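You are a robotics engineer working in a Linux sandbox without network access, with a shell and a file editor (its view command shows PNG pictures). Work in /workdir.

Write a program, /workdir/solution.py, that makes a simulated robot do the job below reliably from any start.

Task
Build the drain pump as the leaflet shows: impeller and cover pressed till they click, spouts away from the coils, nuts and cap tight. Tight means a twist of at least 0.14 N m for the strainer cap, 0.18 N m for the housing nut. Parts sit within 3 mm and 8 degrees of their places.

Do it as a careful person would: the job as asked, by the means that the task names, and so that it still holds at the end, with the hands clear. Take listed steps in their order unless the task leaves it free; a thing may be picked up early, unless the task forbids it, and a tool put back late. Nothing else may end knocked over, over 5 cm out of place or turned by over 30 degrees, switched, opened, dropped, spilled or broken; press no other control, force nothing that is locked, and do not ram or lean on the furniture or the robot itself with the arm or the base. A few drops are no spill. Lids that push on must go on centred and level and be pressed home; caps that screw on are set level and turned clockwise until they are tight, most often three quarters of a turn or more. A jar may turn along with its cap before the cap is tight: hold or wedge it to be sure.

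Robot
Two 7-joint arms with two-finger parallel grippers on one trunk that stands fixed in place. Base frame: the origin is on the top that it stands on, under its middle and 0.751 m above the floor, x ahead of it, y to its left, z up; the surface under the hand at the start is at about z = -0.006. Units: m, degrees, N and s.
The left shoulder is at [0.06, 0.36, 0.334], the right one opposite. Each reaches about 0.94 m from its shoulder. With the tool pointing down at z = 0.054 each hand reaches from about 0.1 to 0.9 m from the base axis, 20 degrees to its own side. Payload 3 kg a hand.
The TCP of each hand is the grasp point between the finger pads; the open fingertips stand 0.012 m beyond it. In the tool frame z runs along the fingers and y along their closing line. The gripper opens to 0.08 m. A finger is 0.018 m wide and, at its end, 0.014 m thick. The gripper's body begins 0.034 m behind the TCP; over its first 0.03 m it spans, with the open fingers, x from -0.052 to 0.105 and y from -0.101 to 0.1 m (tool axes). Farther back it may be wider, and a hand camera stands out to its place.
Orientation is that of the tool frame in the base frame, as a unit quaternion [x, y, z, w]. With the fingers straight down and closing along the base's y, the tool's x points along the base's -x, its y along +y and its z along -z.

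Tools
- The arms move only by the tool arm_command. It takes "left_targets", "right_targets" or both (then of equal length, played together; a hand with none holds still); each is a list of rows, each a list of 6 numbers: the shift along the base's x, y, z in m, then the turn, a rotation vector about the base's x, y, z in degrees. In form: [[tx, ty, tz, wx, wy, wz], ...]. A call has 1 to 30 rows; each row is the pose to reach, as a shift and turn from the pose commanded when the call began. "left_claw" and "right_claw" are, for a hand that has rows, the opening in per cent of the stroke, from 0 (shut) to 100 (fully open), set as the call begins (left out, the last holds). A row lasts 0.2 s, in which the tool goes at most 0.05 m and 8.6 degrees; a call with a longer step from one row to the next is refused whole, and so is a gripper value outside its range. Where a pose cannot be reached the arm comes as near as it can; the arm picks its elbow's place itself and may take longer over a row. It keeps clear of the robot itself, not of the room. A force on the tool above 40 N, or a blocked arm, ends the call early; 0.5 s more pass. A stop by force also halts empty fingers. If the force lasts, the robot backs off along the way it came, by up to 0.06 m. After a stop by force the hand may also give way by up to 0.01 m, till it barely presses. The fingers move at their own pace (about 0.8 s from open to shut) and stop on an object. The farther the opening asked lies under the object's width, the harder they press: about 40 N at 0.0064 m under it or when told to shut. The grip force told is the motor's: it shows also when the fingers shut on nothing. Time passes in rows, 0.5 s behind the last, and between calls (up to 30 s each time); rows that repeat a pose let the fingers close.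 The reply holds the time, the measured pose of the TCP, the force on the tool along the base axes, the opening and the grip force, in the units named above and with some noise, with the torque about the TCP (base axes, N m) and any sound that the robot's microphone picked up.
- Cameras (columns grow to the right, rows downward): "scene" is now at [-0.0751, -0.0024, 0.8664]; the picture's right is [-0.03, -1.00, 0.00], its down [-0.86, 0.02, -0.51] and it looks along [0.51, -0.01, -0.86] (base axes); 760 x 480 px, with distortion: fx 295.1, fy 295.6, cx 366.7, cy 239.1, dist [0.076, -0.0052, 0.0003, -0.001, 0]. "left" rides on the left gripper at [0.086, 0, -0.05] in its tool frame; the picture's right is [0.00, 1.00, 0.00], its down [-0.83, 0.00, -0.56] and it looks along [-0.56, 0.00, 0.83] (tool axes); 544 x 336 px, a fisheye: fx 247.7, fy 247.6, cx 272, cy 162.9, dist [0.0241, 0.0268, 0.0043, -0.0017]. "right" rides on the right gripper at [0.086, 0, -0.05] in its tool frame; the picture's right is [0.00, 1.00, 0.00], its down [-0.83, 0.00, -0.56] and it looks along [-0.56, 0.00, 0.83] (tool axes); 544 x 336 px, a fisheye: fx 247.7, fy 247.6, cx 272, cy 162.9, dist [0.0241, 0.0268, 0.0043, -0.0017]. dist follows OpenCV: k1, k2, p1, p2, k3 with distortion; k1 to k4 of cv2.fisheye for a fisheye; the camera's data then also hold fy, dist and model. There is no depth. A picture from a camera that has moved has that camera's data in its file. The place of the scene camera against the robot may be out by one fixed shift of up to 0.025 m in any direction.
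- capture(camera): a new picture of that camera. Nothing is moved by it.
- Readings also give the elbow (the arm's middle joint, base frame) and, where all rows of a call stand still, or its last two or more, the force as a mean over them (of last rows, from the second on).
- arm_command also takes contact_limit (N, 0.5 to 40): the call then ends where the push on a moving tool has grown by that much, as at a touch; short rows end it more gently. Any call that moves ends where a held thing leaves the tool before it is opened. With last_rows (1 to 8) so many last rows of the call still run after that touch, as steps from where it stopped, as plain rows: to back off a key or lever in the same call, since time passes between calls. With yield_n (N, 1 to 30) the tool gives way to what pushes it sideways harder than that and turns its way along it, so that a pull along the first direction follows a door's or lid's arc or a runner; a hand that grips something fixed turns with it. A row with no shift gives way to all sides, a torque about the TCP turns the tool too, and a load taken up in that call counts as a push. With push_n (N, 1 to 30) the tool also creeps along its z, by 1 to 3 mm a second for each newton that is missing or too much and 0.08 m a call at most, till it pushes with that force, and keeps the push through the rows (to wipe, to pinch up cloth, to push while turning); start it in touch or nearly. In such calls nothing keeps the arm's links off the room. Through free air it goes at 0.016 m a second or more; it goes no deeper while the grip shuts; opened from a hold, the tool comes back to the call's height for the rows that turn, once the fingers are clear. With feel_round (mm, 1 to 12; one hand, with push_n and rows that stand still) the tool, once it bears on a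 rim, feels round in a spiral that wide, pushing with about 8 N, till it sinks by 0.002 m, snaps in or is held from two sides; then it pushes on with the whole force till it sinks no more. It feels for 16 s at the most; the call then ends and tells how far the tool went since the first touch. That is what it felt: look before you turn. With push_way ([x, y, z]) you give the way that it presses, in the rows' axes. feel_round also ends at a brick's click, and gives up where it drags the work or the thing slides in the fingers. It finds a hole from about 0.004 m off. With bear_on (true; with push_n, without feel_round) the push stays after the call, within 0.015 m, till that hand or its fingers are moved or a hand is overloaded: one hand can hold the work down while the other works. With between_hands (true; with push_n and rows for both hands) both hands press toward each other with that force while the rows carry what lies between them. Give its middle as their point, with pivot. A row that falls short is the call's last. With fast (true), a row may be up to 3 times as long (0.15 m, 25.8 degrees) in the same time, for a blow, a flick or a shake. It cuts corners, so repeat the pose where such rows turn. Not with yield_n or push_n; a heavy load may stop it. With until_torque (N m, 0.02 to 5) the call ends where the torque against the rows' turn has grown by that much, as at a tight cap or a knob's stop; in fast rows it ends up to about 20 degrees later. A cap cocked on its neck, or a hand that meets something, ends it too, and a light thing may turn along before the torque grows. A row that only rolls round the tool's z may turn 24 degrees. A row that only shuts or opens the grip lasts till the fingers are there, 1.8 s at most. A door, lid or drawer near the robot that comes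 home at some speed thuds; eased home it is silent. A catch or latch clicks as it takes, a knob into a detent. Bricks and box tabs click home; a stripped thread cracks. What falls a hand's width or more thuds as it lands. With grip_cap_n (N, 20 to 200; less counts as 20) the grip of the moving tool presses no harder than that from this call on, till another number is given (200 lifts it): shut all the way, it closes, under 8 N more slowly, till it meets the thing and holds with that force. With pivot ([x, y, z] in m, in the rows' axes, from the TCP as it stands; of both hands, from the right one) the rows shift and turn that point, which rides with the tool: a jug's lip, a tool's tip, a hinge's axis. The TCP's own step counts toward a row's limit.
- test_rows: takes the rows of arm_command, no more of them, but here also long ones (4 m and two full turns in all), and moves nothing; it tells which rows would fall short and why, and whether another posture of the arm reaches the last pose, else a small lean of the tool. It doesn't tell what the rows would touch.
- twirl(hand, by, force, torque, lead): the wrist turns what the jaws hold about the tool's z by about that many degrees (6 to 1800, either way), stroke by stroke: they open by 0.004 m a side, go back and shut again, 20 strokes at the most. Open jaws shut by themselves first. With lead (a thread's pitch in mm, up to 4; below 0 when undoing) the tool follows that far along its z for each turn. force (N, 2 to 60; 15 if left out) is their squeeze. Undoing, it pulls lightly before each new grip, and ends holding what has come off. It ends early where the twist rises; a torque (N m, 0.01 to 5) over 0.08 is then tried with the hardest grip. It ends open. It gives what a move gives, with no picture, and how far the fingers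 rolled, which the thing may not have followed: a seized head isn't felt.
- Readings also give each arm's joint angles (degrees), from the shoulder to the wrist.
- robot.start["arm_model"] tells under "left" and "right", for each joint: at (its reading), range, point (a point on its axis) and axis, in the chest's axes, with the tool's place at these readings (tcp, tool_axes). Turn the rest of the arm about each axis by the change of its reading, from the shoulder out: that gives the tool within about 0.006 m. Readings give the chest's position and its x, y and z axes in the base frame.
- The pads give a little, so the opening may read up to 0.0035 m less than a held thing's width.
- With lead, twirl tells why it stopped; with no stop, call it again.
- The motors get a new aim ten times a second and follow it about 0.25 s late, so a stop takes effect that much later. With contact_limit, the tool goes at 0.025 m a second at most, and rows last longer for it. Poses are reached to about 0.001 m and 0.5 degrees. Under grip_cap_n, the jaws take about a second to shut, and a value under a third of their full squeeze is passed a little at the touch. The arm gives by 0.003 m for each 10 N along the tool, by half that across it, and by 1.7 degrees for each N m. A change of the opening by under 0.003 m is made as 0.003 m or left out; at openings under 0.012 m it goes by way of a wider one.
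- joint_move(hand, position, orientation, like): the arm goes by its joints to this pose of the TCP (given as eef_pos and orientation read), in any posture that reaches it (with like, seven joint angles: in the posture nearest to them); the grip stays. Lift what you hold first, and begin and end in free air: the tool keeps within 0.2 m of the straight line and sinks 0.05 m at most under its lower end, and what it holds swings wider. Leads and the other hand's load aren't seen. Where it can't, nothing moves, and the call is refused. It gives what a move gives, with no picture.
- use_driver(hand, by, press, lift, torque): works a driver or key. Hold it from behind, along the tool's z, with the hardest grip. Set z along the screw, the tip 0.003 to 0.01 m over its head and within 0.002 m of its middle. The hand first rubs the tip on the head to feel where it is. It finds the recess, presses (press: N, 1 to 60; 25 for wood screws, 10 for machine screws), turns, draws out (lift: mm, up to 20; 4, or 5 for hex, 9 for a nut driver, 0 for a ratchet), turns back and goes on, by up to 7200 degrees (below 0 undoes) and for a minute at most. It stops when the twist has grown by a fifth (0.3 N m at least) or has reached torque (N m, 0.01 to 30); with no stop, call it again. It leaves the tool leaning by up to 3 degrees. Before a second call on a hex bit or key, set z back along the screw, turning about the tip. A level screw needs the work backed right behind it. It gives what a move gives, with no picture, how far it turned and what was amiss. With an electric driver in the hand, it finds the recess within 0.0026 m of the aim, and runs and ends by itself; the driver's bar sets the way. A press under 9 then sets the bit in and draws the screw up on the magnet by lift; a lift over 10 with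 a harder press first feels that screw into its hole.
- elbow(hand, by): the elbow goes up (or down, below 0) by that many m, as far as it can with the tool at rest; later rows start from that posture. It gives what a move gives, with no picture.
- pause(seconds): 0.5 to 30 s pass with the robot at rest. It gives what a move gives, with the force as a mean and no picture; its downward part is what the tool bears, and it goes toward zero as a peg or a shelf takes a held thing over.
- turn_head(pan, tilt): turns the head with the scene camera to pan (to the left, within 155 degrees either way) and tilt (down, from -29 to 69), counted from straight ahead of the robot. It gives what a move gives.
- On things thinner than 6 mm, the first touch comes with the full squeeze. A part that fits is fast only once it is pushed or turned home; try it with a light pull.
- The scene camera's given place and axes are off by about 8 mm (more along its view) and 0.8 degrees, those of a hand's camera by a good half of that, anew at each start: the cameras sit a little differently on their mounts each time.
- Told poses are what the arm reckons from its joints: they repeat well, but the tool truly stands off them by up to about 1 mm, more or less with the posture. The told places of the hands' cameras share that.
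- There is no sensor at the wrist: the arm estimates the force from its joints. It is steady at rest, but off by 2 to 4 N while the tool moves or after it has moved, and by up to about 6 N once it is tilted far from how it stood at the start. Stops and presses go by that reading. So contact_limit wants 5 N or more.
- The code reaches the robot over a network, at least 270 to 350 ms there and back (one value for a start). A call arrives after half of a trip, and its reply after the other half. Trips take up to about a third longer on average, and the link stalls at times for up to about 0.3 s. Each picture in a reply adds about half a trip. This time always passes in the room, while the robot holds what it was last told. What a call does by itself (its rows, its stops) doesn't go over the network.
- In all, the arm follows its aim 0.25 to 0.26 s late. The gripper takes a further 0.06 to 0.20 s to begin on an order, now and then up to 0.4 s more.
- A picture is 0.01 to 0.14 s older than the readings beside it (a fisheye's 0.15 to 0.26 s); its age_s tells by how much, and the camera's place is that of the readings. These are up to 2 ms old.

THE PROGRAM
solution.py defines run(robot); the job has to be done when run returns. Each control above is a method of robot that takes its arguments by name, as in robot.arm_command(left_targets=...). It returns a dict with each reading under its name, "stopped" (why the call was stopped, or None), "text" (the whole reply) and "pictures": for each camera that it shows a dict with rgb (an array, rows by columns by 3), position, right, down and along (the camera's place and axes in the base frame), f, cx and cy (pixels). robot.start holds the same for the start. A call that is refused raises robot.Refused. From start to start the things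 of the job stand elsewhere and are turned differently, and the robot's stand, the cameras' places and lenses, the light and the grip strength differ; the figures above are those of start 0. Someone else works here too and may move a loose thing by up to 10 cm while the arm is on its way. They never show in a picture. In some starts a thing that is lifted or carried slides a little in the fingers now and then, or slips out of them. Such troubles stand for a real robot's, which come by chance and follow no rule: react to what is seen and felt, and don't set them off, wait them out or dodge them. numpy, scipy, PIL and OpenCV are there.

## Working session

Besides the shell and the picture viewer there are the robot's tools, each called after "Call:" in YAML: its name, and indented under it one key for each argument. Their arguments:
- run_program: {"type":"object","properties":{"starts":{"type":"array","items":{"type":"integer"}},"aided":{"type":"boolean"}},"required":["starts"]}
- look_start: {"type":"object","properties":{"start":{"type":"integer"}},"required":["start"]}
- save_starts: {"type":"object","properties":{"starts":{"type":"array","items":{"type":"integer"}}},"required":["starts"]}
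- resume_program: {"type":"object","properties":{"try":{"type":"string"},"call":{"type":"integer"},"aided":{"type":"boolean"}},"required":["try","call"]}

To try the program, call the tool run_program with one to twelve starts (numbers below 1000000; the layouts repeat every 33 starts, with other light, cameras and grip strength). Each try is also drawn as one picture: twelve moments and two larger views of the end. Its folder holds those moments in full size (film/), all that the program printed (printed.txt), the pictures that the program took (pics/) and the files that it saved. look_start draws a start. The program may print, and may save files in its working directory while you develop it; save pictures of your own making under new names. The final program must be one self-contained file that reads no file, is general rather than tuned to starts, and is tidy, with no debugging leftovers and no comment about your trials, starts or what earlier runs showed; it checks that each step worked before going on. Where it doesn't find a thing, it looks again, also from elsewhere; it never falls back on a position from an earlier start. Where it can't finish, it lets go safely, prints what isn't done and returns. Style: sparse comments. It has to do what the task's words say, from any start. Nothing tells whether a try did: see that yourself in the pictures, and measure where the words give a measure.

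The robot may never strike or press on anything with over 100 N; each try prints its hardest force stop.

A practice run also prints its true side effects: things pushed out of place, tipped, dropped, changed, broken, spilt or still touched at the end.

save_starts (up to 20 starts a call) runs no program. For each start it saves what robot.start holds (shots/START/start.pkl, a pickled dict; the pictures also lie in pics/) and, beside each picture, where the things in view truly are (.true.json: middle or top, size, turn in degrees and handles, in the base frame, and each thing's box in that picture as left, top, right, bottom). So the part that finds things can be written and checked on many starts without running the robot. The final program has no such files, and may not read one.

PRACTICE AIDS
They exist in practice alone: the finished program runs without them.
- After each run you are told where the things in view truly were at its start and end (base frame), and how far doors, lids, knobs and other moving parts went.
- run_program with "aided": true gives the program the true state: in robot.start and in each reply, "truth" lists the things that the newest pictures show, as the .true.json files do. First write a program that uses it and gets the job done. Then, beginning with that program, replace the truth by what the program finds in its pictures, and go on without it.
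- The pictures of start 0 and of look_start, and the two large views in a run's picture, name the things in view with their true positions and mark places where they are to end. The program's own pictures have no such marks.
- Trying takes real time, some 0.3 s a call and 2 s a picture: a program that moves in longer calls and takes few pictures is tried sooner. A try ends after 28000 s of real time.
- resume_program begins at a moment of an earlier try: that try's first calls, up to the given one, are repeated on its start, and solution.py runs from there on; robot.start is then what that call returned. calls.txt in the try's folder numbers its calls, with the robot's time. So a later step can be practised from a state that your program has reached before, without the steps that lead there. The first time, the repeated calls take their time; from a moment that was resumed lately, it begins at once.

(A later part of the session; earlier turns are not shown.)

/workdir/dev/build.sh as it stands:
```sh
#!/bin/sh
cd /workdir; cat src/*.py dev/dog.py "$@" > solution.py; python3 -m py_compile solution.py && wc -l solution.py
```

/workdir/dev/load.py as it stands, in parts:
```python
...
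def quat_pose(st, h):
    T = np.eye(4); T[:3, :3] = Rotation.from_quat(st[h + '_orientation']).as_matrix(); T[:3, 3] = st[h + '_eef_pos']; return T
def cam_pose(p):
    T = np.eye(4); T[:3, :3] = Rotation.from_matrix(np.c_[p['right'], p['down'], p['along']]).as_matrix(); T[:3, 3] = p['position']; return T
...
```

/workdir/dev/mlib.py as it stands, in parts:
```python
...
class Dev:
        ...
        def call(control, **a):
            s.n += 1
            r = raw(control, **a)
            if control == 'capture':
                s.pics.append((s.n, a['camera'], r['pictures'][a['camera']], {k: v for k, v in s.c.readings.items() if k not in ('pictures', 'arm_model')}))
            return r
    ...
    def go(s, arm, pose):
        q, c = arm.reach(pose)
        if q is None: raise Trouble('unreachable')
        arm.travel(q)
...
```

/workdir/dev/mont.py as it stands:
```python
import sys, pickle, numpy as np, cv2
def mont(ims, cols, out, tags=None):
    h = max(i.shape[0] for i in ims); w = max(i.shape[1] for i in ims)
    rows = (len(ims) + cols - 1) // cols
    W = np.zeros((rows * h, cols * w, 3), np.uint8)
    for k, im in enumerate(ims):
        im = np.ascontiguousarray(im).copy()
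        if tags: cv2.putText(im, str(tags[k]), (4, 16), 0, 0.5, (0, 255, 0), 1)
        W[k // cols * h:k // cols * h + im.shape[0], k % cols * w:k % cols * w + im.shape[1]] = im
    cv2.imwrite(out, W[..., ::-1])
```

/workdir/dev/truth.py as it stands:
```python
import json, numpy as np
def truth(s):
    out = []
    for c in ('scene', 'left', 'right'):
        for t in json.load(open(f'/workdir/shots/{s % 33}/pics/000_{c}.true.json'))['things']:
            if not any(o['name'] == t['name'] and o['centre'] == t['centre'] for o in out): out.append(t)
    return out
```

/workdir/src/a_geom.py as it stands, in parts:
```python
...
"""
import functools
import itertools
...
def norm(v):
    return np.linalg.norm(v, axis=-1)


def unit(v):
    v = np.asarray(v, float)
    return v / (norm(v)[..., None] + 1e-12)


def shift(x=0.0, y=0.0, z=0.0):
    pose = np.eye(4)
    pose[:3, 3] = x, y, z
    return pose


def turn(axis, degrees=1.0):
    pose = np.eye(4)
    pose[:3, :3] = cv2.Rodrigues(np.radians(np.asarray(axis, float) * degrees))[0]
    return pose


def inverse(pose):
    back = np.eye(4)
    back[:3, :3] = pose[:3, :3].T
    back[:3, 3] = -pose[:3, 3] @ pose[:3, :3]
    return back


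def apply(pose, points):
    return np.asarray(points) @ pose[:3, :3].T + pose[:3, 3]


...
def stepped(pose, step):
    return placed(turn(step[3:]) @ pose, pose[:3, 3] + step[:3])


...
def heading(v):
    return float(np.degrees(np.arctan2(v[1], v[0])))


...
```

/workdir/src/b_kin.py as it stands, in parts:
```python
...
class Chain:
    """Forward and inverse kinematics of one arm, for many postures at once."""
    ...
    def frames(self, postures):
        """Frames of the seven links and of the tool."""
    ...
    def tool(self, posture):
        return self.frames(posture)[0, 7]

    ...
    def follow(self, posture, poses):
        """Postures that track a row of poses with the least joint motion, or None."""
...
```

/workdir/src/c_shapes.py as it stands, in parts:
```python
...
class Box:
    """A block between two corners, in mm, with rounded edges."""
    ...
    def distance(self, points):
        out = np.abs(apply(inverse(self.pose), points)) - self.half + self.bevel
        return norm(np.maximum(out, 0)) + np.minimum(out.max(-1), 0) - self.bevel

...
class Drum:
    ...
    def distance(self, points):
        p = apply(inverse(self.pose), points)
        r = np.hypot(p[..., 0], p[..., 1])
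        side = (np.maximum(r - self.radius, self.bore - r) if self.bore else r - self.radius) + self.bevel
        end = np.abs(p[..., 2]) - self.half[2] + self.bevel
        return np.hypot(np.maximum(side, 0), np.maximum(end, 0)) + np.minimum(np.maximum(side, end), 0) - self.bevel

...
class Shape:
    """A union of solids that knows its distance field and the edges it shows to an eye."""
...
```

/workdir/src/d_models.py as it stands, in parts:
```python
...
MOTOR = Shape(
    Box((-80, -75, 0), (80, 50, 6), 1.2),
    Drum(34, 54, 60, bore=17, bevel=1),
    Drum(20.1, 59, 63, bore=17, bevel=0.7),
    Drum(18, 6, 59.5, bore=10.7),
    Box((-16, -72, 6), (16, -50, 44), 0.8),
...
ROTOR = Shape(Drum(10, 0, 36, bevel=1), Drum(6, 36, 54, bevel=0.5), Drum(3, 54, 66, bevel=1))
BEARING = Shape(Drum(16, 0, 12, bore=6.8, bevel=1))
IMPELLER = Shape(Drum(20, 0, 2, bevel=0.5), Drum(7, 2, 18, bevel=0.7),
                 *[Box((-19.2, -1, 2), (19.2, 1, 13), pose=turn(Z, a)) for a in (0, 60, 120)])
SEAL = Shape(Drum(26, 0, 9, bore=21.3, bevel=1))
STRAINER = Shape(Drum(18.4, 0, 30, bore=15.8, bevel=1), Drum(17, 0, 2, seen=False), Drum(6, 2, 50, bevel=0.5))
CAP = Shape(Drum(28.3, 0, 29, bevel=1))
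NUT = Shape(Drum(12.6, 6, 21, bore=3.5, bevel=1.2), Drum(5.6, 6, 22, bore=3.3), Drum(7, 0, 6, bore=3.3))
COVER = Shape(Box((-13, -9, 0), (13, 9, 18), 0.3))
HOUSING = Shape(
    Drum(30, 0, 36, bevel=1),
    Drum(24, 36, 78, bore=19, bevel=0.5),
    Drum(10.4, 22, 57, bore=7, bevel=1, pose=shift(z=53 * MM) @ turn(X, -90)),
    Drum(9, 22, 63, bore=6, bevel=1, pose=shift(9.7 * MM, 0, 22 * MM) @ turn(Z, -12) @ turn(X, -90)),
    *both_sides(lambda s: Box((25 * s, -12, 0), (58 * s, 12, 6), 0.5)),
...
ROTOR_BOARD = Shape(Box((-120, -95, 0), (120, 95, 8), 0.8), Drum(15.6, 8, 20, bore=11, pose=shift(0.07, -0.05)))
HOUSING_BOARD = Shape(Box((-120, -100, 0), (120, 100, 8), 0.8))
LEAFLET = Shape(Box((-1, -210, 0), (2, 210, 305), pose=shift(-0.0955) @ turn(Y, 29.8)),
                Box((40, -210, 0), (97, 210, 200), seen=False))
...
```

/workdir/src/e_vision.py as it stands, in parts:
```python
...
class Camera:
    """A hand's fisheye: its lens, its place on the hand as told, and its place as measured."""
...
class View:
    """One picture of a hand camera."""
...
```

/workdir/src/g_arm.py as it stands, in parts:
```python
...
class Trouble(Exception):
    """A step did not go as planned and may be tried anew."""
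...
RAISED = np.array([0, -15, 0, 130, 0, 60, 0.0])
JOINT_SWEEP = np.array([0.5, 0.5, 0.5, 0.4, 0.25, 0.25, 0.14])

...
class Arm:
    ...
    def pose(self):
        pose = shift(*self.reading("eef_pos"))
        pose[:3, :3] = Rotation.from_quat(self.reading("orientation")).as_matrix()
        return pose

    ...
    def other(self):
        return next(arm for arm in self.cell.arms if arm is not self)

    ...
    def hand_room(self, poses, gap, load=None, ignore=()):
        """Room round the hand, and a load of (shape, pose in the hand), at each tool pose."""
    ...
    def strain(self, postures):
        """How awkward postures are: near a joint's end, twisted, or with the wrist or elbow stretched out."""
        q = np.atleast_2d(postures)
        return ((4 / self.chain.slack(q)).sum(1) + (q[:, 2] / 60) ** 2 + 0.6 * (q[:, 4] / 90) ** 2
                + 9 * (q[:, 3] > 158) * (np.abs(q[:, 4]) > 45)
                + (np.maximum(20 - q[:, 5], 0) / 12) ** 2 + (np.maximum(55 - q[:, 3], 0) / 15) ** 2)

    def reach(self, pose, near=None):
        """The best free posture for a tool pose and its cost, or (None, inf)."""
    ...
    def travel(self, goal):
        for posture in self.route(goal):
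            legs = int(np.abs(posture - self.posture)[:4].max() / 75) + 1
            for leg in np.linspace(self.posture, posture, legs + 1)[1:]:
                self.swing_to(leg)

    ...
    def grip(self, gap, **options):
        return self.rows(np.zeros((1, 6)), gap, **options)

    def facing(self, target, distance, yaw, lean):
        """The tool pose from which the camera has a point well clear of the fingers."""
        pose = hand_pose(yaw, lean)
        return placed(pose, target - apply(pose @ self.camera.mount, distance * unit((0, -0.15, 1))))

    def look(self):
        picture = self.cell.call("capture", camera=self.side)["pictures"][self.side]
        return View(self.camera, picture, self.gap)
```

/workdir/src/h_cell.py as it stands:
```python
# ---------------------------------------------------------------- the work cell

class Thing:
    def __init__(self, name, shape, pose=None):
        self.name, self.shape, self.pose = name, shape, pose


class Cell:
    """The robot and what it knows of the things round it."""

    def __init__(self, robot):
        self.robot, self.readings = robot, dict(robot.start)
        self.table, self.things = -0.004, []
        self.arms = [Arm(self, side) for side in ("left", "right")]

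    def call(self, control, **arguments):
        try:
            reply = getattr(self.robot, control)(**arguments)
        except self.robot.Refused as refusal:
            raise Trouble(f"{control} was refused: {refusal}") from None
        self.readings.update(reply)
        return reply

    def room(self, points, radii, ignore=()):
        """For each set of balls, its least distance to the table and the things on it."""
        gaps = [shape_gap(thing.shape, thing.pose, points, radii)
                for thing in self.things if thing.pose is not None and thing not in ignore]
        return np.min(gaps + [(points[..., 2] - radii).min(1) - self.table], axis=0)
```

View /workdir/v/a.png

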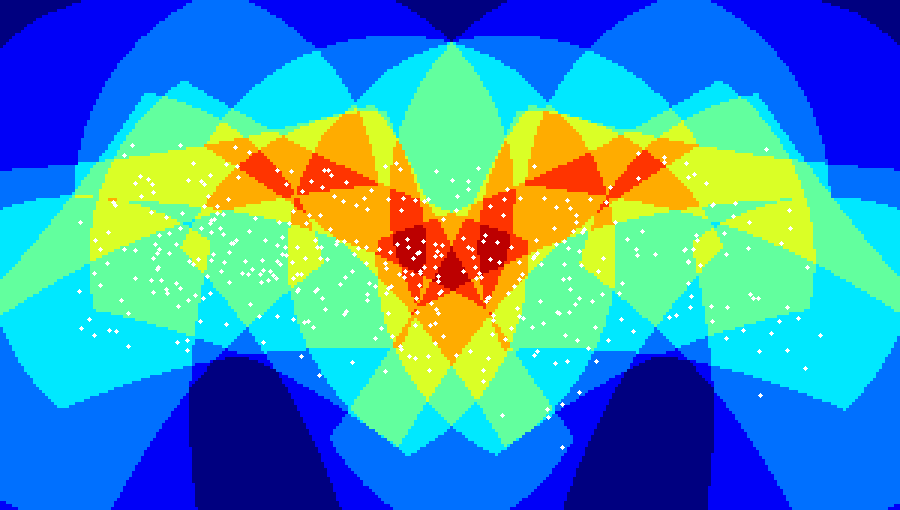

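```bash
cd /workdir && python3 - <<'E'
import re
p='src/g_arm.py'; s=open(p).read()
s=s.replace('''    def look(self):
''','''    def go(self, pose):
        posture, _ = self.reach(pose)
        if posture is None:
            raise Trouble("the place is out of reach")
        self.travel(posture)

    def park(self):
        self.travel(PARKED)

    def survey(self):
        """Pictures of this arm's side of the table."""
        views = []
        for radius, bearing, lean in SURVEY:
            yaw = bearing * np.sign(self.chain.shoulder[1])
            target = self.chain.shoulder * (1, 1, 0) + radius * turn(Z, yaw)[:3, 0]
            with contextlib.suppress(Trouble):
                self.go(self.facing(target, 0.38 / np.cos(np.radians(25 - lean)), yaw, lean))
                views.append(self.look())
        return views

    def stations(self, target, distance):
        """Free postures from which the camera sees a point."""
        bearing = heading(target - self.chain.shoulder)
        poses = [self.facing(target, distance, bearing + yaw, lean)
                 for yaw in range(0, 360, 24) for lean in (-12, 5, 25, 45)]
        rooms = self.hand_room(poses, self.gap, self.load)
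        postures = [self.reach(pose)[0] for pose, room in zip(poses, rooms)
                    if room > 0.02 and self.cell.in_view(target, (pose @ self.camera.mount)[:3, 3])]
        return np.array([q for q in postures if q is not None and self.strain(q)[0] < 4]).reshape(-1, 7)

    def look_round(self, target, distance, count, turning=0.0):
        """Pictures of a point from directions well apart; with turning, also with the hand turned well apart."""
        postures, views = self.stations(target, distance), []
        if not len(postures):
            return views
        tools = self.chain.frames(postures)[:, 7]
        marks = np.c_[unit((tools @ self.camera.mount)[:, :3, 3] - target),
                      turning * tools[:, :3, 2], turning / 2 * tools[:, :3, 0]]
        apart = np.full(len(postures), 0.65 + turning)
        for _ in range(min(count, len(postures))):
            effort = 0.08 * self.strain(postures) + np.abs(postures - self.posture) @ JOINT_SWEEP / 300
            best = np.argmax(apart - effort)
            with contextlib.suppress(Trouble):
                self.travel(postures[best])
                views.append(self.look())
            apart = np.minimum(apart, norm(marks - marks[best]))
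            apart[best] = -np.inf
        return views

    def look(self):
''')
s=s.replace('''JOINT_SWEEP =''','''PARKED = np.array([-90, -25, 0, 145, 0, 70, 0.0])
SURVEY = [(0.27, 90, 25), (0.27, 50, 25), (0.28, 10, 25), (0.52, 20, 5), (0.52, -15, 5), (0.52, -45, 5),
          (0.28, -25, 25), (0.28, -62, 25)]
JOINT_SWEEP =''')
open(p,'w').write(s)
p='src/a_geom.py'; s=open(p).read(); s=s.replace('import functools','import contextlib\nimport functools'); open(p,'w').write(s)
p='src/h_cell.py'; s=open(p).read()
s=s.rstrip('\n')+'''

    def in_view(self, target, eye):
        """Whether nothing but what is at a point itself stands between it and the eye."""
        line = np.linspace(target, eye, 24)
        for thing in self.things:
            if thing.pose is not None:
                points = apply(inverse(thing.pose), line)
                boxed = ((points > thing.shape.low) & (points < thing.shape.high)).all(1)
                if boxed.any() and not boxed[0] and thing.shape.distance(points[boxed]).min() < 0:
                    return False
        return True


'''
open(p,'w').write(s)
E
cat > dev/s1.py <<'E'
def run(robot):
    t0 = time.time(); d = Dev(robot); c = d.c; known = c.things; out = {}; T = []
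    c.things = [Thing('u', Shape(Box((450, -700, 0), (900, 700, 280))), np.eye(4))]
    c.call('arm_command', **{a.side + '_targets': [[0, 0, max(.35 - a.pose[2, 3], .003) * k / 3, 0, 0, 0] for k in (1, 2, 3)] for a in c.arms})
    for a in sorted(c.arms, key=lambda a: a.posture[0]): a.park()
    d.L.survey(); d.L.park(); d.R.survey(); n = len(d.pics)
    c.things = known
    for a in (d.R, d.L):
        a.other.park(); a.grip(.03); a.look_round(apply(d.t['motor'].pose, MOTOR.middle), .21, 6, 1)
    for p in [(0, 0, 0, robot.start)] + d.pics:
        for t in p[3]['truth']:
            if not any(o['name'] == t['name'] and norm(np.subtract(o['centre'], t['centre'])) < .002 for o in T): T.append(dict(t, call=p[0]))
    st = dict(robot.start)
    pickle.dump(dict(start=st, pics=d.pics, n=n, truth=T), open('survey.pkl', 'wb'))
    print(n, len(d.pics), len(T), 'sim', c.readings['time'], 'real', round(time.time() - t0), time.strftime('%X', time.gmtime(t0)))
E
dev/build.sh dev/mlib.py dev/s1.py
cat > dev/fake.py <<'E'
# kinematic stand-in for the robot
class Fake:
    class Refused(Exception): pass
    def __init__(s, start):
        s.start = start; s.r = {k: v for k, v in start.items() if k != 'pictures'}; s.r['text'] = ''; s.n = {}
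        s.ch = {h: Chain(start, h) for h in ('left', 'right')}
        s.mount = {h: inverse(quat_pose(start, h)) @ cam_pose(start['pictures'][h]) for h in s.ch}
    def set(s, h, q):
        T = s.ch[h].tool(q); s.r[h + '_joint angles'] = list(q); s.r[h + '_eef_pos'] = list(T[:3, 3]); s.r[h + '_orientation'] = list(Rotation.from_matrix(T[:3, :3]).as_quat())
    def count(s, k): s.n[k] = s.n.get(k, 0) + 1
    def joint_move(s, hand, position, orientation, like):
        s.count('joint'); s.set(hand, np.array(like)); return dict(s.r)
    def test_rows(s, **a): return dict(s.r)
    def arm_command(s, **a):
        s.count('rows')
        for h in s.ch:
            if h + '_targets' in a:
                T = quat_pose(s.r, h); Q = s.ch[h].follow(s.r[h + '_joint angles'], [stepped(T, np.array(x)) for x in a[h + '_targets']])
                if Q is None: print('FAKE: rows out of reach'); s.count('SHORT')
                else: s.set(h, Q[-1])
                if h + '_claw' in a: s.r[h + '_finger_gap'] = a[h + '_claw'] * .0008
        return dict(s.r)
    def capture(s, camera):
        s.count('pic'); p = dict(s.start['pictures'][camera]); T = quat_pose(s.r, camera) @ s.mount[camera]
        p.update(position=T[:3, 3], right=T[:3, 0], down=T[:3, 1], along=T[:3, 2]); return dict(s.r, pictures={camera: p})
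E
cat > /tmp/a.py <<'E'
exec(open('/workdir/dev/load.py').read())
for f in ('mlib','s1','fake'): exec(open(f'/workdir/dev/{f}.py').read())
import os; os.chdir('/tmp')
for s in range(33):
    st=pickle.load(open(f'/workdir/shots/{s}/start.pkl','rb')); st['truth']=truth(s); f=Fake(st); print(s,end=' '); run(f); print('   ',f.n)
E
timeout 500 python3 /tmp/a.py
```

```text
1059 solution.py
0 16 28 14 sim 0.0 real 2 10:00:07
    {'rows': 7, 'joint': 37, 'pic': 28}
1 16 28 14 sim 0.0 real 2 10:00:08
    {'rows': 15, 'joint': 35, 'pic': 28}
2 16 28 14 sim 0.0 real 2 10:00:10
    {'rows': 7, 'joint': 37, 'pic': 28}
3 16 28 14 sim 0.0 real 2 10:00:11
    {'rows': 8, 'joint': 38, 'pic': 28}
4 16 28 13 sim 0.0 real 2 10:00:14
    {'rows': 5, 'joint': 40, 'pic': 28}
5 16 28 13 sim 0.0 real 2 10:00:15
    {'rows': 7, 'joint': 39, 'pic': 28}
6 16 28 14 sim 0.0 real 2 10:00:17
    {'rows': 3, 'joint': 39, 'pic': 28}
7 16 28 13 sim 0.0 real 2 10:00:18
    {'rows': 3, 'joint': 41, 'pic': 28}
8 16 28 13 sim 0.0 real 2 10:00:20
    {'rows': 9, 'joint': 37, 'pic': 28}
9 16 28 14 sim 0.0 real 1 10:00:22
    {'rows': 8, 'joint': 38, 'pic': 28}
10 16 28 14 sim 0.0 real 3 10:00:23
    {'rows': 5, 'joint': 39, 'pic': 28}
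11 16 28 14 sim 0.0 real 2 10:00:26
    {'rows': 6, 'joint': 40, 'pic': 28}
12 16 28 13 sim 0.0 real 2 10:00:28
    {'rows': 3, 'joint': 40, 'pic': 28}
13 16 28 14 sim 0.0 real 2 10:00:30
    {'rows': 10, 'joint': 37, 'pic': 28}
14 16 28 14 sim 0.0 real 2 10:00:31
    {'rows': 6, 'joint': 40, 'pic': 28}
15 16 28 13 sim 0.0 real 2 10:00:33
    {'rows': 8, 'joint': 37, 'pic': 28}
16 16 28 13 sim 0.0 real 2 10:00:35
    {'rows': 12, 'joint': 34, 'pic': 28}
17 16 28 14 sim 0.0 real 3 10:00:37
    {'rows': 7, 'joint': 38, 'pic': 28}
18 16 28 13 sim 0.0 real 2 10:00:40
    {'rows': 7, 'joint': 38, 'pic': 28}
19 16 28 14 sim 0.0 real 2 10:00:41
    {'rows': 11, 'joint': 37, 'pic': 28}
20 16 28 13 sim 0.0 real 2 10:00:43
    {'rows': 10, 'joint': 36, 'pic': 28}
21 16 28 14 sim 0.0 real 2 10:00:45
    {'rows': 6, 'joint': 38, 'pic': 28}
22 16 28 14 sim 0.0 real 2 10:00:47
    {'rows': 7, 'joint': 38, 'pic': 28}
23 16 28 14 sim 0.0 real 2 10:00:49
    {'rows': 10, 'joint': 36, 'pic': 28}
24 16 28 14 sim 0.0 real 2 10:00:51
    {'rows': 7, 'joint': 40, 'pic': 28}
25 16 28 14 sim 0.0 real 2 10:00:53
    {'rows': 7, 'joint': 37, 'pic': 28}
26 16 28 13 sim 0.0 real 2 10:00:55
    {'rows': 4, 'joint': 39, 'pic': 28}
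27 16 28 13 sim 0.0 real 2 10:00:57
    {'rows': 12, 'joint': 36, 'pic': 28}
28 16 28 13 sim 0.0 real 2 10:00:59
    {'rows': 6, 'joint': 38, 'pic': 28}
29 16 28 14 sim 0.0 real 2 10:01:00
    {'rows': 6, 'joint': 38, 'pic': 28}
30 16 28 14 sim 0.0 real 2 10:01:02
    {'rows': 9, 'joint': 35, 'pic': 28}
31 16 28 14 sim 0.0 real 2 10:01:04
    {'rows': 6, 'joint': 39, 'pic': 28}
32 16 28 13 sim 0.0 real 2 10:01:06
    {'rows': 13, 'joint': 34, 'pic': 28}
```

Call:
run_program:
  starts: [33,34,35,36,37,38,39,40,41,42,43,44]
  aided: true

```text
start 33: the program ran to its end; ended at 136 s after 78 calls; force stops 0; side effects: none; picture: runs/026_start33/film.png
truly, at the start (base frame, m): pump motor middle [0.321, -0.039, 0.036], turned 139.0 degrees; magnet rotor middle [0.473, 0.107, 0.029], turned -44.0 degrees; brass bearing middle [0.466, 0.203, 0.002], turned -80.0 degrees; red pump seal middle [0.294, 0.247, 0.009], turned 161.0 degrees; pump housing middle [0.479, -0.358, 0.043], turned 176.0 degrees; blue strainer middle [0.365, 0.334, 0.021], turned -137.0 degrees; white impeller middle [0.292, 0.336, 0.005], turned -48.0 degrees; strainer cap middle [0.248, -0.237, 0.019], turned -149.0 degrees; housing nut middle [0.326, -0.343, 0.015], turned 44.0 degrees; housing nut middle [0.335, -0.392, 0.015], turned 117.0 degrees; yellow terminal cover middle [0.218, 0.261, 0.013], turned 63.0 degrees; pump leaflet middle [0.625, -0.057, 0.129], turned -86.0 degrees; housing board middle [0.351, -0.297, 0.0], turned -88.0 degrees; rotor board middle [0.32, 0.215, 0.006], turned -87.0 degrees
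truly, at the end (base frame, m): pump motor middle [0.321, -0.039, 0.036], turned 139.0 degrees; magnet rotor middle [0.473, 0.107, 0.029], turned -44.0 degrees; brass bearing middle [0.466, 0.203, 0.002], turned -80.0 degrees; red pump seal middle [0.294, 0.247, 0.009], turned 161.0 degrees; pump housing middle [0.479, -0.358, 0.043], turned 176.0 degrees; blue strainer middle [0.365, 0.334, 0.021], turned -137.0 degrees; white impeller middle [0.292, 0.336, 0.005], turned -48.0 degrees; strainer cap middle [0.248, -0.237, 0.019], turned -149.0 degrees; housing nut middle [0.326, -0.343, 0.015], turned 44.0 degrees; housing nut middle [0.335, -0.392, 0.015], turned 117.0 degrees; yellow terminal cover middle [0.218, 0.261, 0.013], turned 63.0 degrees; pump leaflet middle [0.625, -0.057, 0.129], turned -86.0 degrees; rotor board middle [0.32, 0.215, 0.006], turned -87.0 degrees; housing board middle [0.351, -0.297, 0.0], turned -88.0 degrees
16 28 14 sim 135.5 real 120 10:01:39

start 34: the program ran to its end; ended at 160 s after 92 calls; force stops 0; side effects: none; picture: runs/026_start34/film.png
truly, at the start (base frame, m): pump motor middle [0.268, -0.201, 0.039], turned -154.0 degrees; magnet rotor middle [0.156, 0.067, 0.032], turned 64.0 degrees; brass bearing middle [0.419, 0.077, 0.012], turned 120.0 degrees; red pump seal middle [0.277, 0.134, 0.012], turned -135.0 degrees; pump housing middle [0.46, -0.407, 0.046], turned -108.0 degrees; blue strainer middle [0.331, 0.021, 0.032], turned -8.0 degrees; white impeller middle [0.348, 0.176, 0.008], turned 100.0 degrees; strainer cap middle [0.4, -0.565, 0.022], turned 151.0 degrees; housing nut middle [0.22, -0.58, 0.01], turned -7.0 degrees; housing nut middle [0.307, -0.418, 0.018], turned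 96.0 degrees; yellow terminal cover middle [0.203, 0.115, 0.016], turned 87.0 degrees; pump leaflet middle [0.617, -0.124, 0.132], turned -84.0 degrees; housing board middle [0.389, -0.472, 0.003], turned -102.0 degrees; rotor board middle [0.297, 0.05, 0.009], turned -84.0 degrees
truly, at the end (base frame, m): pump motor middle [0.268, -0.201, 0.039], turned -154.0 degrees; magnet rotor middle [0.156, 0.067, 0.032], turned 64.0 degrees; brass bearing middle [0.419, 0.077, 0.012], turned 120.0 degrees; red pump seal middle [0.277, 0.134, 0.012], turned -135.0 degrees; pump housing middle [0.46, -0.407, 0.046], turned -108.0 degrees; blue strainer middle [0.331, 0.021, 0.032], turned -8.0 degrees; white impeller middle [0.348, 0.176, 0.008], turned 100.0 degrees; strainer cap middle [0.4, -0.565, 0.022], turned 151.0 degrees; housing nut middle [0.22, -0.58, 0.01], turned -7.0 degrees; housing nut middle [0.307, -0.418, 0.018], turned 96.0 degrees; yellow terminal cover middle [0.203, 0.115, 0.016], turned 87.0 degrees; rotor board middle [0.297, 0.05, 0.009], turned -84.0 degrees; housing board middle [0.389, -0.472, 0.003], turned -102.0 degrees; pump leaflet middle [0.617, -0.124, 0.132], turned -84.0 degrees
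16 28 14 sim 159.6 real 135 10:01:58

start 35: the program ran to its end; ended at 136 s after 76 calls; force stops 0; side effects: none; picture: runs/026_start35/film.png
truly, at the start (base frame, m): pump motor middle [0.273, 0.124, 0.033], turned 9.0 degrees; magnet rotor middle [0.478, 0.427, 0.003], turned -90.0 degrees; brass bearing middle [0.447, 0.231, -0.001], turned -126.0 degrees; red pump seal middle [0.278, 0.456, 0.002], turned -69.0 degrees; pump housing middle [0.438, -0.268, 0.04], turned -173.0 degrees; blue strainer middle [0.359, 0.377, 0.026], turned 154.0 degrees; white impeller middle [0.293, 0.255, 0.01], turned -103.0 degrees; strainer cap middle [0.313, -0.082, 0.016], turned 120.0 degrees; housing nut middle [0.248, -0.151, 0.012], turned 9.0 degrees; housing nut middle [0.183, -0.264, 0.004], turned -105.0 degrees; yellow terminal cover middle [0.342, 0.456, 0.002], turned -149.0 degrees; pump leaflet middle [0.623, 0.11, 0.126], turned -87.0 degrees; rotor board middle [0.314, 0.341, 0.003], turned -89.0 degrees; housing board middle [0.348, -0.19, -0.003], turned -106.0 degrees
truly, at the end (base frame, m): pump motor middle [0.273, 0.124, 0.033], turned 9.0 degrees; magnet rotor middle [0.478, 0.427, 0.003], turned -90.0 degrees; brass bearing middle [0.447, 0.231, -0.001], turned -126.0 degrees; red pump seal middle [0.278, 0.456, 0.002], turned -69.0 degrees; pump housing middle [0.438, -0.268, 0.04], turned -173.0 degrees; blue strainer middle [0.359, 0.377, 0.026], turned 154.0 degrees; white impeller middle [0.293, 0.255, 0.01], turned -103.0 degrees; strainer cap middle [0.313, -0.082, 0.016], turned 120.0 degrees; housing nut middle [0.248, -0.151, 0.012], turned 9.0 degrees; housing nut middle [0.183, -0.264, 0.004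], turned -105.0 degrees; yellow terminal cover middle [0.342, 0.456, 0.002], turned -149.0 degrees; rotor board middle [0.314, 0.341, 0.003], turned -89.0 degrees; housing board middle [0.348, -0.19, -0.003], turned -106.0 degrees; pump leaflet middle [0.623, 0.11, 0.126], turned -87.0 degrees
16 28 14 sim 135.1 real 123 10:01:39

start 36: the program ran to its end; ended at 147 s after 82 calls; force stops 0; side effects: none; picture: runs/026_start36/film.png
truly, at the start (base frame, m): pump motor middle [0.367, -0.224, 0.033], turned -124.0 degrees; magnet rotor middle [0.156, 0.036, 0.026], turned -68.0 degrees; brass bearing middle [0.4, 0.081, 0.007], turned -15.0 degrees; red pump seal middle [0.281, 0.019, 0.005], turned -93.0 degrees; pump housing middle [0.344, -0.553, 0.04], turned 87.0 degrees; blue strainer middle [0.231, 0.173, 0.018], turned -36.0 degrees; white impeller middle [0.406, -0.068, 0.002], turned -176.0 degrees; strainer cap middle [0.224, -0.378, 0.015], turned 99.0 degrees; housing nut middle [0.165, -0.516, 0.004], turned 121.0 degrees; housing nut middle [0.185, -0.46, 0.004], turned -9.0 degrees; yellow terminal cover middle [0.227, 0.103, 0.01], turned -163.0 degrees; pump leaflet middle [0.604, -0.144, 0.125], turned -85.0 degrees; rotor board middle [0.294, 0.049, 0.003], turned -86.0 degrees
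truly, at the end (base frame, m): pump motor middle [0.367, -0.224, 0.033], turned -124.0 degrees; magnet rotor middle [0.156, 0.036, 0.026], turned -68.0 degrees; brass bearing middle [0.4, 0.081, 0.007], turned -15.0 degrees; red pump seal middle [0.281, 0.019, 0.005], turned -93.0 degrees; pump housing middle [0.344, -0.553, 0.04], turned 87.0 degrees; blue strainer middle [0.231, 0.173, 0.018], turned -36.0 degrees; white impeller middle [0.406, -0.068, 0.002], turned -176.0 degrees; strainer cap middle [0.224, -0.378, 0.015], turned 99.0 degrees; housing nut middle [0.165, -0.516, 0.004], turned 121.0 degrees; housing nut middle [0.185, -0.46, 0.004], turned -9.0 degrees; yellow terminal cover middle [0.227, 0.103, 0.01], turned -163.0 degrees; pump leaflet middle [0.604, -0.144, 0.125], turned -85.0 degrees; rotor board middle [0.294, 0.049, 0.003], turned -86.0 degrees; housing board middle [0.326, -0.46, -0.003], turned -86.0 degrees
16 28 14 sim 145.9 real 128 10:01:58

start 37: the program ran to its end; ended at 126 s after 72 calls; force stops 0; side effects: none; picture: runs/026_start37/film.png
truly, at the start (base frame, m): pump motor middle [0.273, 0.098, 0.037], turned -26.0 degrees; magnet rotor middle [0.447, 0.415, 0.038], turned 158.0 degrees; brass bearing middle [0.464, 0.264, 0.007], turned 104.0 degrees; red pump seal middle [0.326, 0.395, 0.01], turned 141.0 degrees; pump housing middle [0.402, -0.201, 0.044], turned -172.0 degrees; blue strainer middle [0.214, 0.402, 0.027], turned 19.0 degrees; white impeller middle [0.31, 0.282, 0.014], turned -84.0 degrees; strainer cap middle [0.252, -0.063, 0.02], turned 19.0 degrees; housing nut middle [0.228, -0.183, 0.016], turned 120.0 degrees; housing nut middle [0.169, -0.23, 0.008], turned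 -88.0 degrees; yellow terminal cover middle [0.388, 0.473, 0.006], turned 164.0 degrees; pump leaflet middle [0.631, 0.08, 0.13], turned -94.0 degrees; rotor board middle [0.344, 0.364, 0.007], turned -100.0 degrees; housing board middle [0.323, -0.141, 0.001], turned -109.0 degrees
truly, at the end (base frame, m): pump motor middle [0.273, 0.098, 0.037], turned -26.0 degrees; magnet rotor middle [0.447, 0.415, 0.038], turned 158.0 degrees; brass bearing middle [0.464, 0.264, 0.007], turned 104.0 degrees; red pump seal middle [0.326, 0.395, 0.01], turned 141.0 degrees; pump housing middle [0.402, -0.201, 0.044], turned -172.0 degrees; blue strainer middle [0.214, 0.402, 0.027], turned 19.0 degrees; white impeller middle [0.31, 0.282, 0.014], turned -84.0 degrees; strainer cap middle [0.252, -0.063, 0.02], turned 19.0 degrees; housing nut middle [0.228, -0.183, 0.016], turned 120.0 degrees; housing nut middle [0.169, -0.23, 0.008], turned -88.0 degrees; yellow terminal cover middle [0.388, 0.473, 0.006], turned 164.0 degrees; housing board middle [0.323, -0.141, 0.001], turned -109.0 degrees; rotor board middle [0.344, 0.364, 0.007], turned -100.0 degrees; pump leaflet middle [0.631, 0.08, 0.13], turned -94.0 degrees
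16 28 14 sim 125.6 real 117 10:01:39

start 38: the program ran to its end; ended at 135 s after 76 calls; force stops 0; side effects: none; picture: runs/026_start38/film.png
truly, at the start (base frame, m): pump motor middle [0.349, -0.144, 0.035], turned -121.0 degrees; magnet rotor middle [0.132, 0.034, 0.005], turned -81.0 degrees; brass bearing middle [0.391, 0.234, 0.001], turned 114.0 degrees; red pump seal middle [0.297, 0.163, 0.008], turned -120.0 degrees; pump housing middle [0.379, -0.499, 0.042], turned -161.0 degrees; blue strainer middle [0.399, -0.011, 0.025], turned -59.0 degrees; white impeller middle [0.214, 0.236, 0.004], turned 108.0 degrees; strainer cap middle [0.453, -0.314, 0.014], turned -125.0 degrees; housing nut middle [0.278, -0.398, 0.014], turned 165.0 degrees; yellow terminal cover middle [0.329, 0.1, 0.012], turned 162.0 degrees; pump leaflet middle [0.606, -0.111, 0.128], turned -87.0 degrees; housing board middle [0.313, -0.397, -0.001], turned -88.0 degrees
truly, at the end (base frame, m): pump motor middle [0.349, -0.144, 0.035], turned -121.0 degrees; magnet rotor middle [0.132, 0.034, 0.005], turned -81.0 degrees; brass bearing middle [0.391, 0.234, 0.001], turned 114.0 degrees; red pump seal middle [0.297, 0.163, 0.008], turned -120.0 degrees; pump housing middle [0.379, -0.499, 0.042], turned -161.0 degrees; blue strainer middle [0.399, -0.011, 0.025], turned -59.0 degrees; white impeller middle [0.214, 0.236, 0.004], turned 108.0 degrees; strainer cap middle [0.453, -0.314, 0.014], turned -125.0 degrees; housing nut middle [0.278, -0.398, 0.014], turned 165.0 degrees; housing nut middle [0.169, -0.448, 0.006], turned -12.0 degrees; yellow terminal cover middle [0.329, 0.1, 0.012], turned 162.0 degrees; pump leaflet middle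 [0.606, -0.111, 0.128], turned -87.0 degrees; rotor board middle [0.292, 0.084, 0.005], turned -83.0 degrees; housing board middle [0.313, -0.397, -0.001], turned -88.0 degrees
16 28 14 sim 134.7 real 119 10:01:39

start 39: the program ran to its end; ended at 128 s after 69 calls; force stops 0; side effects: none; picture: runs/026_start39/film.png
truly, at the start (base frame, m): pump motor middle [0.348, 0.156, 0.037], turned -19.0 degrees; magnet rotor middle [0.37, 0.383, 0.038], turned -118.0 degrees; brass bearing middle [0.491, 0.542, 0.003], turned -153.0 degrees; red pump seal middle [0.396, 0.498, 0.01], turned -170.0 degrees; pump housing middle [0.379, -0.211, 0.044], turned 91.0 degrees; blue strainer middle [0.214, 0.416, 0.022], turned 13.0 degrees; white impeller middle [0.227, 0.536, 0.006], turned 114.0 degrees; strainer cap middle [0.261, 0.018, 0.017], turned 61.0 degrees; housing nut middle [0.225, -0.073, 0.016], turned -140.0 degrees; housing nut middle [0.211, -0.156, 0.016], turned 33.0 degrees; yellow terminal cover middle [0.301, 0.488, 0.014], turned -79.0 degrees; pump leaflet middle [0.627, 0.134, 0.13], turned -91.0 degrees; rotor board middle [0.37, 0.414, 0.007], turned -94.0 degrees; housing board middle [0.338, -0.103, 0.001], turned -107.0 degrees
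truly, at the end (base frame, m): pump motor middle [0.348, 0.156, 0.037], turned -19.0 degrees; magnet rotor middle [0.37, 0.383, 0.038], turned -118.0 degrees; brass bearing middle [0.491, 0.542, 0.003], turned -153.0 degrees; red pump seal middle [0.396, 0.498, 0.01], turned -170.0 degrees; pump housing middle [0.379, -0.211, 0.044], turned 91.0 degrees; blue strainer middle [0.214, 0.416, 0.022], turned 13.0 degrees; white impeller middle [0.227, 0.536, 0.006], turned 114.0 degrees; strainer cap middle [0.261, 0.018, 0.017], turned 61.0 degrees; housing nut middle [0.225, -0.073, 0.016], turned -140.0 degrees; housing nut middle [0.211, -0.156, 0.016], turned 33.0 degrees; yellow terminal cover middle [0.301, 0.488, 0.014], turned -79.0 degrees; housing board middle [0.338, -0.103, 0.001], turned -107.0 degrees; pump leaflet middle [0.627, 0.134, 0.13], turned -91.0 degrees; rotor board middle [0.37, 0.414, 0.007], turned -94.0 degrees
16 28 14 sim 127.3 real 112 10:02:23

start 40: the program ran to its end; ended at 128 s after 75 calls; force stops 0; side effects: none; picture: runs/026_start40/film.png
truly, at the start (base frame, m): pump motor middle [0.274, 0.05, 0.03], turned 13.0 degrees; brass bearing middle [0.349, 0.225, 0.004], turned 31.0 degrees; red pump seal middle [0.349, 0.356, 0.003], turned 26.0 degrees; pump housing middle [0.412, -0.261, 0.037], turned 142.0 degrees; blue strainer middle [0.355, 0.28, 0.023], turned -88.0 degrees; white impeller middle [0.457, 0.198, -0.001], turned -48.0 degrees; strainer cap middle [0.272, -0.109, 0.013], turned 121.0 degrees; housing nut middle [0.261, -0.283, 0.009], turned -29.0 degrees; housing nut middle [0.197, -0.306, 0.001], turned -106.0 degrees; yellow terminal cover middle [0.283, 0.302, 0.007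], turned -104.0 degrees; pump leaflet middle [0.615, 0.144, 0.123], turned -84.0 degrees; rotor board middle [0.316, 0.311, 0.0], turned -88.0 degrees; housing board middle [0.336, -0.198, -0.006], turned -88.0 degrees
truly, at the end (base frame, m): pump motor middle [0.274, 0.05, 0.03], turned 13.0 degrees; magnet rotor middle [0.2, 0.434, 0.023], turned -126.0 degrees; brass bearing middle [0.349, 0.225, 0.004], turned 31.0 degrees; red pump seal middle [0.349, 0.356, 0.003], turned 26.0 degrees; pump housing middle [0.412, -0.261, 0.037], turned 142.0 degrees; blue strainer middle [0.355, 0.28, 0.023], turned -88.0 degrees; strainer cap middle [0.272, -0.109, 0.013], turned 121.0 degrees; housing nut middle [0.261, -0.283, 0.009], turned -29.0 degrees; housing nut middle [0.197, -0.306, 0.001], turned -106.0 degrees; yellow terminal cover middle [0.283, 0.302, 0.007], turned -104.0 degrees; rotor board middle [0.316, 0.311, 0.0], turned -88.0 degrees; housing board middle [0.336, -0.198, -0.006], turned -88.0 degrees; pump leaflet middle [0.615, 0.144, 0.123], turned -84.0 degrees
16 28 14 sim 127.2 real 112 10:02:21

start 41: the program ran to its end; ended at 140 s after 80 calls; force stops 0; side effects: none; picture: runs/026_start41/film.png
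truly, at the start (base frame, m): pump motor middle [0.348, 0.045, 0.032], turned -68.0 degrees; magnet rotor middle [0.124, 0.217, 0.001], turned -93.0 degrees; brass bearing middle [0.268, 0.221, 0.006], turned 123.0 degrees; red pump seal middle [0.33, 0.368, 0.004], turned -127.0 degrees; pump housing middle [0.379, -0.276, 0.039], turned 168.0 degrees; blue strainer middle [0.379, 0.284, 0.025], turned 9.0 degrees; white impeller middle [0.423, 0.403, 0.005], turned -87.0 degrees; strainer cap middle [0.204, -0.138, 0.014], turned 110.0 degrees; housing nut middle [0.005, -0.188, 0.003], turned -101.0 degrees; housing nut middle [0.205, -0.242, 0.011], turned -54.0 degrees; yellow terminal cover middle [0.223, 0.317, 0.009], turned 166.0 degrees; pump leaflet middle [0.567, 0.148, 0.124], turned -96.0 degrees; rotor board middle [0.297, 0.299, 0.002], turned -94.0 degrees; housing board middle [0.305, -0.223, -0.004], turned -95.0 degrees
truly, at the end (base frame, m): pump motor middle [0.348, 0.045, 0.032], turned -68.0 degrees; magnet rotor middle [0.124, 0.217, 0.001], turned -93.0 degrees; brass bearing middle [0.268, 0.221, 0.006], turned 123.0 degrees; red pump seal middle [0.33, 0.368, 0.004], turned -127.0 degrees; pump housing middle [0.379, -0.276, 0.039], turned 168.0 degrees; blue strainer middle [0.379, 0.284, 0.025], turned 9.0 degrees; white impeller middle [0.423, 0.403, 0.005], turned -87.0 degrees; strainer cap middle [0.204, -0.138, 0.014], turned 110.0 degrees; housing nut middle [0.005, -0.188, 0.003], turned -101.0 degrees; housing nut middle [0.205, -0.242, 0.011], turned -54.0 degrees; yellow terminal cover middle [0.223, 0.317, 0.009], turned 166.0 degrees; pump leaflet middle [0.567, 0.148, 0.124], turned -96.0 degrees; rotor board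 middle [0.297, 0.299, 0.002], turned -94.0 degrees; housing board middle [0.305, -0.223, -0.004], turned -95.0 degrees
16 28 14 sim 139.0 real 131 10:01:56

start 42: the program ran to its end; ended at 134 s after 79 calls; force stops 0; side effects: none; picture: runs/026_start42/film.png
truly, at the start (base frame, m): pump motor middle [0.252, 0.212, 0.03], turned 103.0 degrees; magnet rotor middle [0.383, 0.398, 0.031], turned -19.0 degrees; brass bearing middle [0.315, 0.434, 0.004], turned -45.0 degrees; red pump seal middle [0.311, 0.571, 0.003], turned 68.0 degrees; pump housing middle [0.435, -0.096, 0.037], turned -110.0 degrees; blue strainer middle [0.456, 0.516, 0.02], turned -114.0 degrees; white impeller middle [0.172, 0.535, -0.001], turned 30.0 degrees; strainer cap middle [0.418, 0.103, 0.005], turned -113.0 degrees; housing nut middle [0.153, 0.058, 0.003], turned -173.0 degrees; housing nut middle [0.285, -0.116, 0.009], turned 124.0 degrees; yellow terminal cover middle [0.267, 0.472, 0.007], turned 110.0 degrees; pump leaflet middle [0.585, 0.224, 0.123], turned -89.0 degrees; rotor board middle [0.32, 0.495, 0.0], turned -96.0 degrees; housing board middle [0.304, -0.042, -0.006], turned -73.0 degrees
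truly, at the end (base frame, m): pump motor middle [0.252, 0.212, 0.03], turned 103.0 degrees; magnet rotor middle [0.383, 0.398, 0.031], turned -19.0 degrees; brass bearing middle [0.315, 0.434, 0.004], turned -45.0 degrees; pump housing middle [0.435, -0.096, 0.037], turned -110.0 degrees; white impeller middle [0.172, 0.535, -0.001], turned 30.0 degrees; strainer cap middle [0.418, 0.103, 0.005], turned -113.0 degrees; housing nut middle [0.153, 0.058, 0.003], turned -173.0 degrees; housing nut middle [0.285, -0.116, 0.009], turned 124.0 degrees; yellow terminal cover middle [0.267, 0.472, 0.007], turned 110.0 degrees; pump leaflet middle [0.585, 0.224, 0.123], turned -89.0 degrees; housing board middle [0.304, -0.042, -0.006], turned -73.0 degrees; rotor board middle [0.32, 0.495, 0.0], turned -96.0 degrees
16 28 14 sim 133.6 real 124 10:01:57

start 43: the program ran to its end; ended at 137 s after 79 calls; force stops 0; side effects: none; picture: runs/026_start43/film.png
truly, at the start (base frame, m): pump motor middle [0.318, 0.205, 0.031], turned -16.0 degrees; magnet rotor middle [0.18, 0.454, 0.024], turned 11.0 degrees; brass bearing middle [0.191, 0.593, -0.003], turned 39.0 degrees; red pump seal middle [0.332, 0.525, 0.003], turned -175.0 degrees; pump housing middle [0.343, 0.024, 0.038], turned -82.0 degrees; blue strainer middle [0.454, 0.352, 0.016], turned 137.0 degrees; white impeller middle [0.265, 0.618, 0.0], turned -144.0 degrees; strainer cap middle [0.328, -0.146, 0.01], turned -91.0 degrees; housing nut middle [0.115, -0.055, 0.002], turned 119.0 degrees; housing nut middle [0.247, -0.061, 0.01], turned -80.0 degrees; yellow terminal cover middle [0.262, 0.494, 0.008], turned 79.0 degrees; pump leaflet middle [0.589, 0.149, 0.124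], turned -95.0 degrees; rotor board middle [0.327, 0.487, 0.001], turned -93.0 degrees; housing board middle [0.297, -0.022, -0.005], turned -93.0 degrees
truly, at the end (base frame, m): pump motor middle [0.318, 0.205, 0.031], turned -16.0 degrees; magnet rotor middle [0.18, 0.454, 0.024], turned 11.0 degrees; brass bearing middle [0.191, 0.593, -0.003], turned 39.0 degrees; red pump seal middle [0.332, 0.525, 0.003], turned -175.0 degrees; pump housing middle [0.343, 0.024, 0.038], turned -82.0 degrees; blue strainer middle [0.454, 0.352, 0.016], turned 137.0 degrees; white impeller middle [0.265, 0.618, 0.0], turned -144.0 degrees; strainer cap middle [0.328, -0.146, 0.01], turned -91.0 degrees; housing nut middle [0.115, -0.055, 0.002], turned 119.0 degrees; housing nut middle [0.247, -0.061, 0.01], turned -80.0 degrees; yellow terminal cover middle [0.262, 0.494, 0.008], turned 79.0 degrees; housing board middle [0.297, -0.022, -0.005], turned -93.0 degrees; pump leaflet middle [0.589, 0.149, 0.124], turned -95.0 degrees; rotor board middle [0.327, 0.487, 0.001], turned -93.0 degrees
16 28 14 sim 135.9 real 122 10:02:23

start 44: the program ran to its end; ended at 134 s after 78 calls; force stops 0; side effects: none; picture: runs/026_start44/film.png
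truly, at the start (base frame, m): pump motor middle [0.311, 0.139, 0.036], turned 142.0 degrees; magnet rotor middle [0.18, 0.311, 0.006], turned 73.0 degrees; brass bearing middle [0.496, 0.335, 0.002], turned -15.0 degrees; red pump seal middle [0.261, 0.471, 0.008], turned 172.0 degrees; pump housing middle [0.418, -0.234, 0.043], turned -144.0 degrees; blue strainer middle [0.21, 0.372, 0.025], turned -70.0 degrees; white impeller middle [0.417, 0.369, 0.013], turned 171.0 degrees; strainer cap middle [0.216, -0.072, 0.019], turned 116.0 degrees; housing nut middle [0.145, -0.176, 0.007], turned 11.0 degrees; housing nut middle [0.284, -0.189, 0.015], turned -3.0 degrees; yellow terminal cover middle [0.361, 0.467, 0.01], turned 39.0 degrees; pump leaflet middle [0.633, 0.068, 0.129], turned -100.0 degrees; rotor board middle [0.344, 0.361, 0.006], turned -100.0 degrees; housing board middle [0.32, -0.139, 0.0], turned -92.0 degrees
truly, at the end (base frame, m): pump motor middle [0.311, 0.139, 0.036], turned 142.0 degrees; magnet rotor middle [0.18, 0.311, 0.006], turned 73.0 degrees; brass bearing middle [0.496, 0.335, 0.002], turned -15.0 degrees; red pump seal middle [0.261, 0.471, 0.008], turned 172.0 degrees; pump housing middle [0.418, -0.234, 0.043], turned -144.0 degrees; blue strainer middle [0.21, 0.372, 0.025], turned -70.0 degrees; white impeller middle [0.417, 0.369, 0.013], turned 171.0 degrees; strainer cap middle [0.216, -0.072, 0.019], turned 116.0 degrees; housing nut middle [0.145, -0.176, 0.007], turned 11.0 degrees; housing nut middle [0.284, -0.189, 0.015], turned -3.0 degrees; yellow terminal cover middle [0.361, 0.467, 0.01], turned 39.0 degrees; housing board middle [0.32, -0.139, 0.0], turned -92.0 degrees; rotor board middle [0.344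, 0.361, 0.006], turned -100.0 degrees; pump leaflet middle [0.633, 0.068, 0.129], turned -100.0 degrees
16 28 14 sim 133.8 real 117 10:02:23
```

```bash
cd /workdir && cat >> dev/load.py <<'E'
import types, os
SH = {'pump motor': MOTOR, 'magnet rotor': ROTOR, 'brass bearing': BEARING, 'red pump seal': SEAL, 'pump housing': HOUSING, 'blue strainer': STRAINER, 'white impeller': IMPELLER, 'strainer cap': CAP, 'housing nut': NUT, 'yellow terminal cover': COVER, 'pump leaflet': LEAFLET, 'rotor board': ROTOR_BOARD, 'housing board': HOUSING_BOARD}
def true_pose(t):
    n = t['name']; T = shift(*t['centre']) @ turn(Z, t['yaw'] + (90 if 'board' in n or 'leaf' in n else 0)) @ shift(z=-t['size'][2] / 2)
    return T @ shift(y={'pump motor': .0125, 'pump housing': -.017}.get(n, 0))
def survey_data(s):
    D = pickle.load(open(sorted(glob.glob(f'/workdir/runs/*_start{s}/survey.pkl'))[-1], 'rb')); st = D['start']
    cams = {h: Camera(st['pictures'][h], inverse(quat_pose(st, h)) @ cam_pose(st['pictures'][h])) for h in ('left', 'right')}
    V = [View(cams[h], p, r[h + '_finger_gap']) for _, h, p, r in D['pics']]
    return types.SimpleNamespace(start=st, cams=cams, S=V[:D['n']], C=V[D['n']:], truth=D['truth'], T={t['name']: true_pose(t) for t in D['truth']})
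E
cat > /tmp/a.py <<'E'
exec(open('/workdir/dev/load.py').read())
D=survey_data(38)
mont([v.image.astype(np.uint8)[::-1,::-1] for v in D.S[:8]+D.S[11:15]],3,'v/a.png')
E
python3 /tmp/a.py
```

```text
(no output)
```

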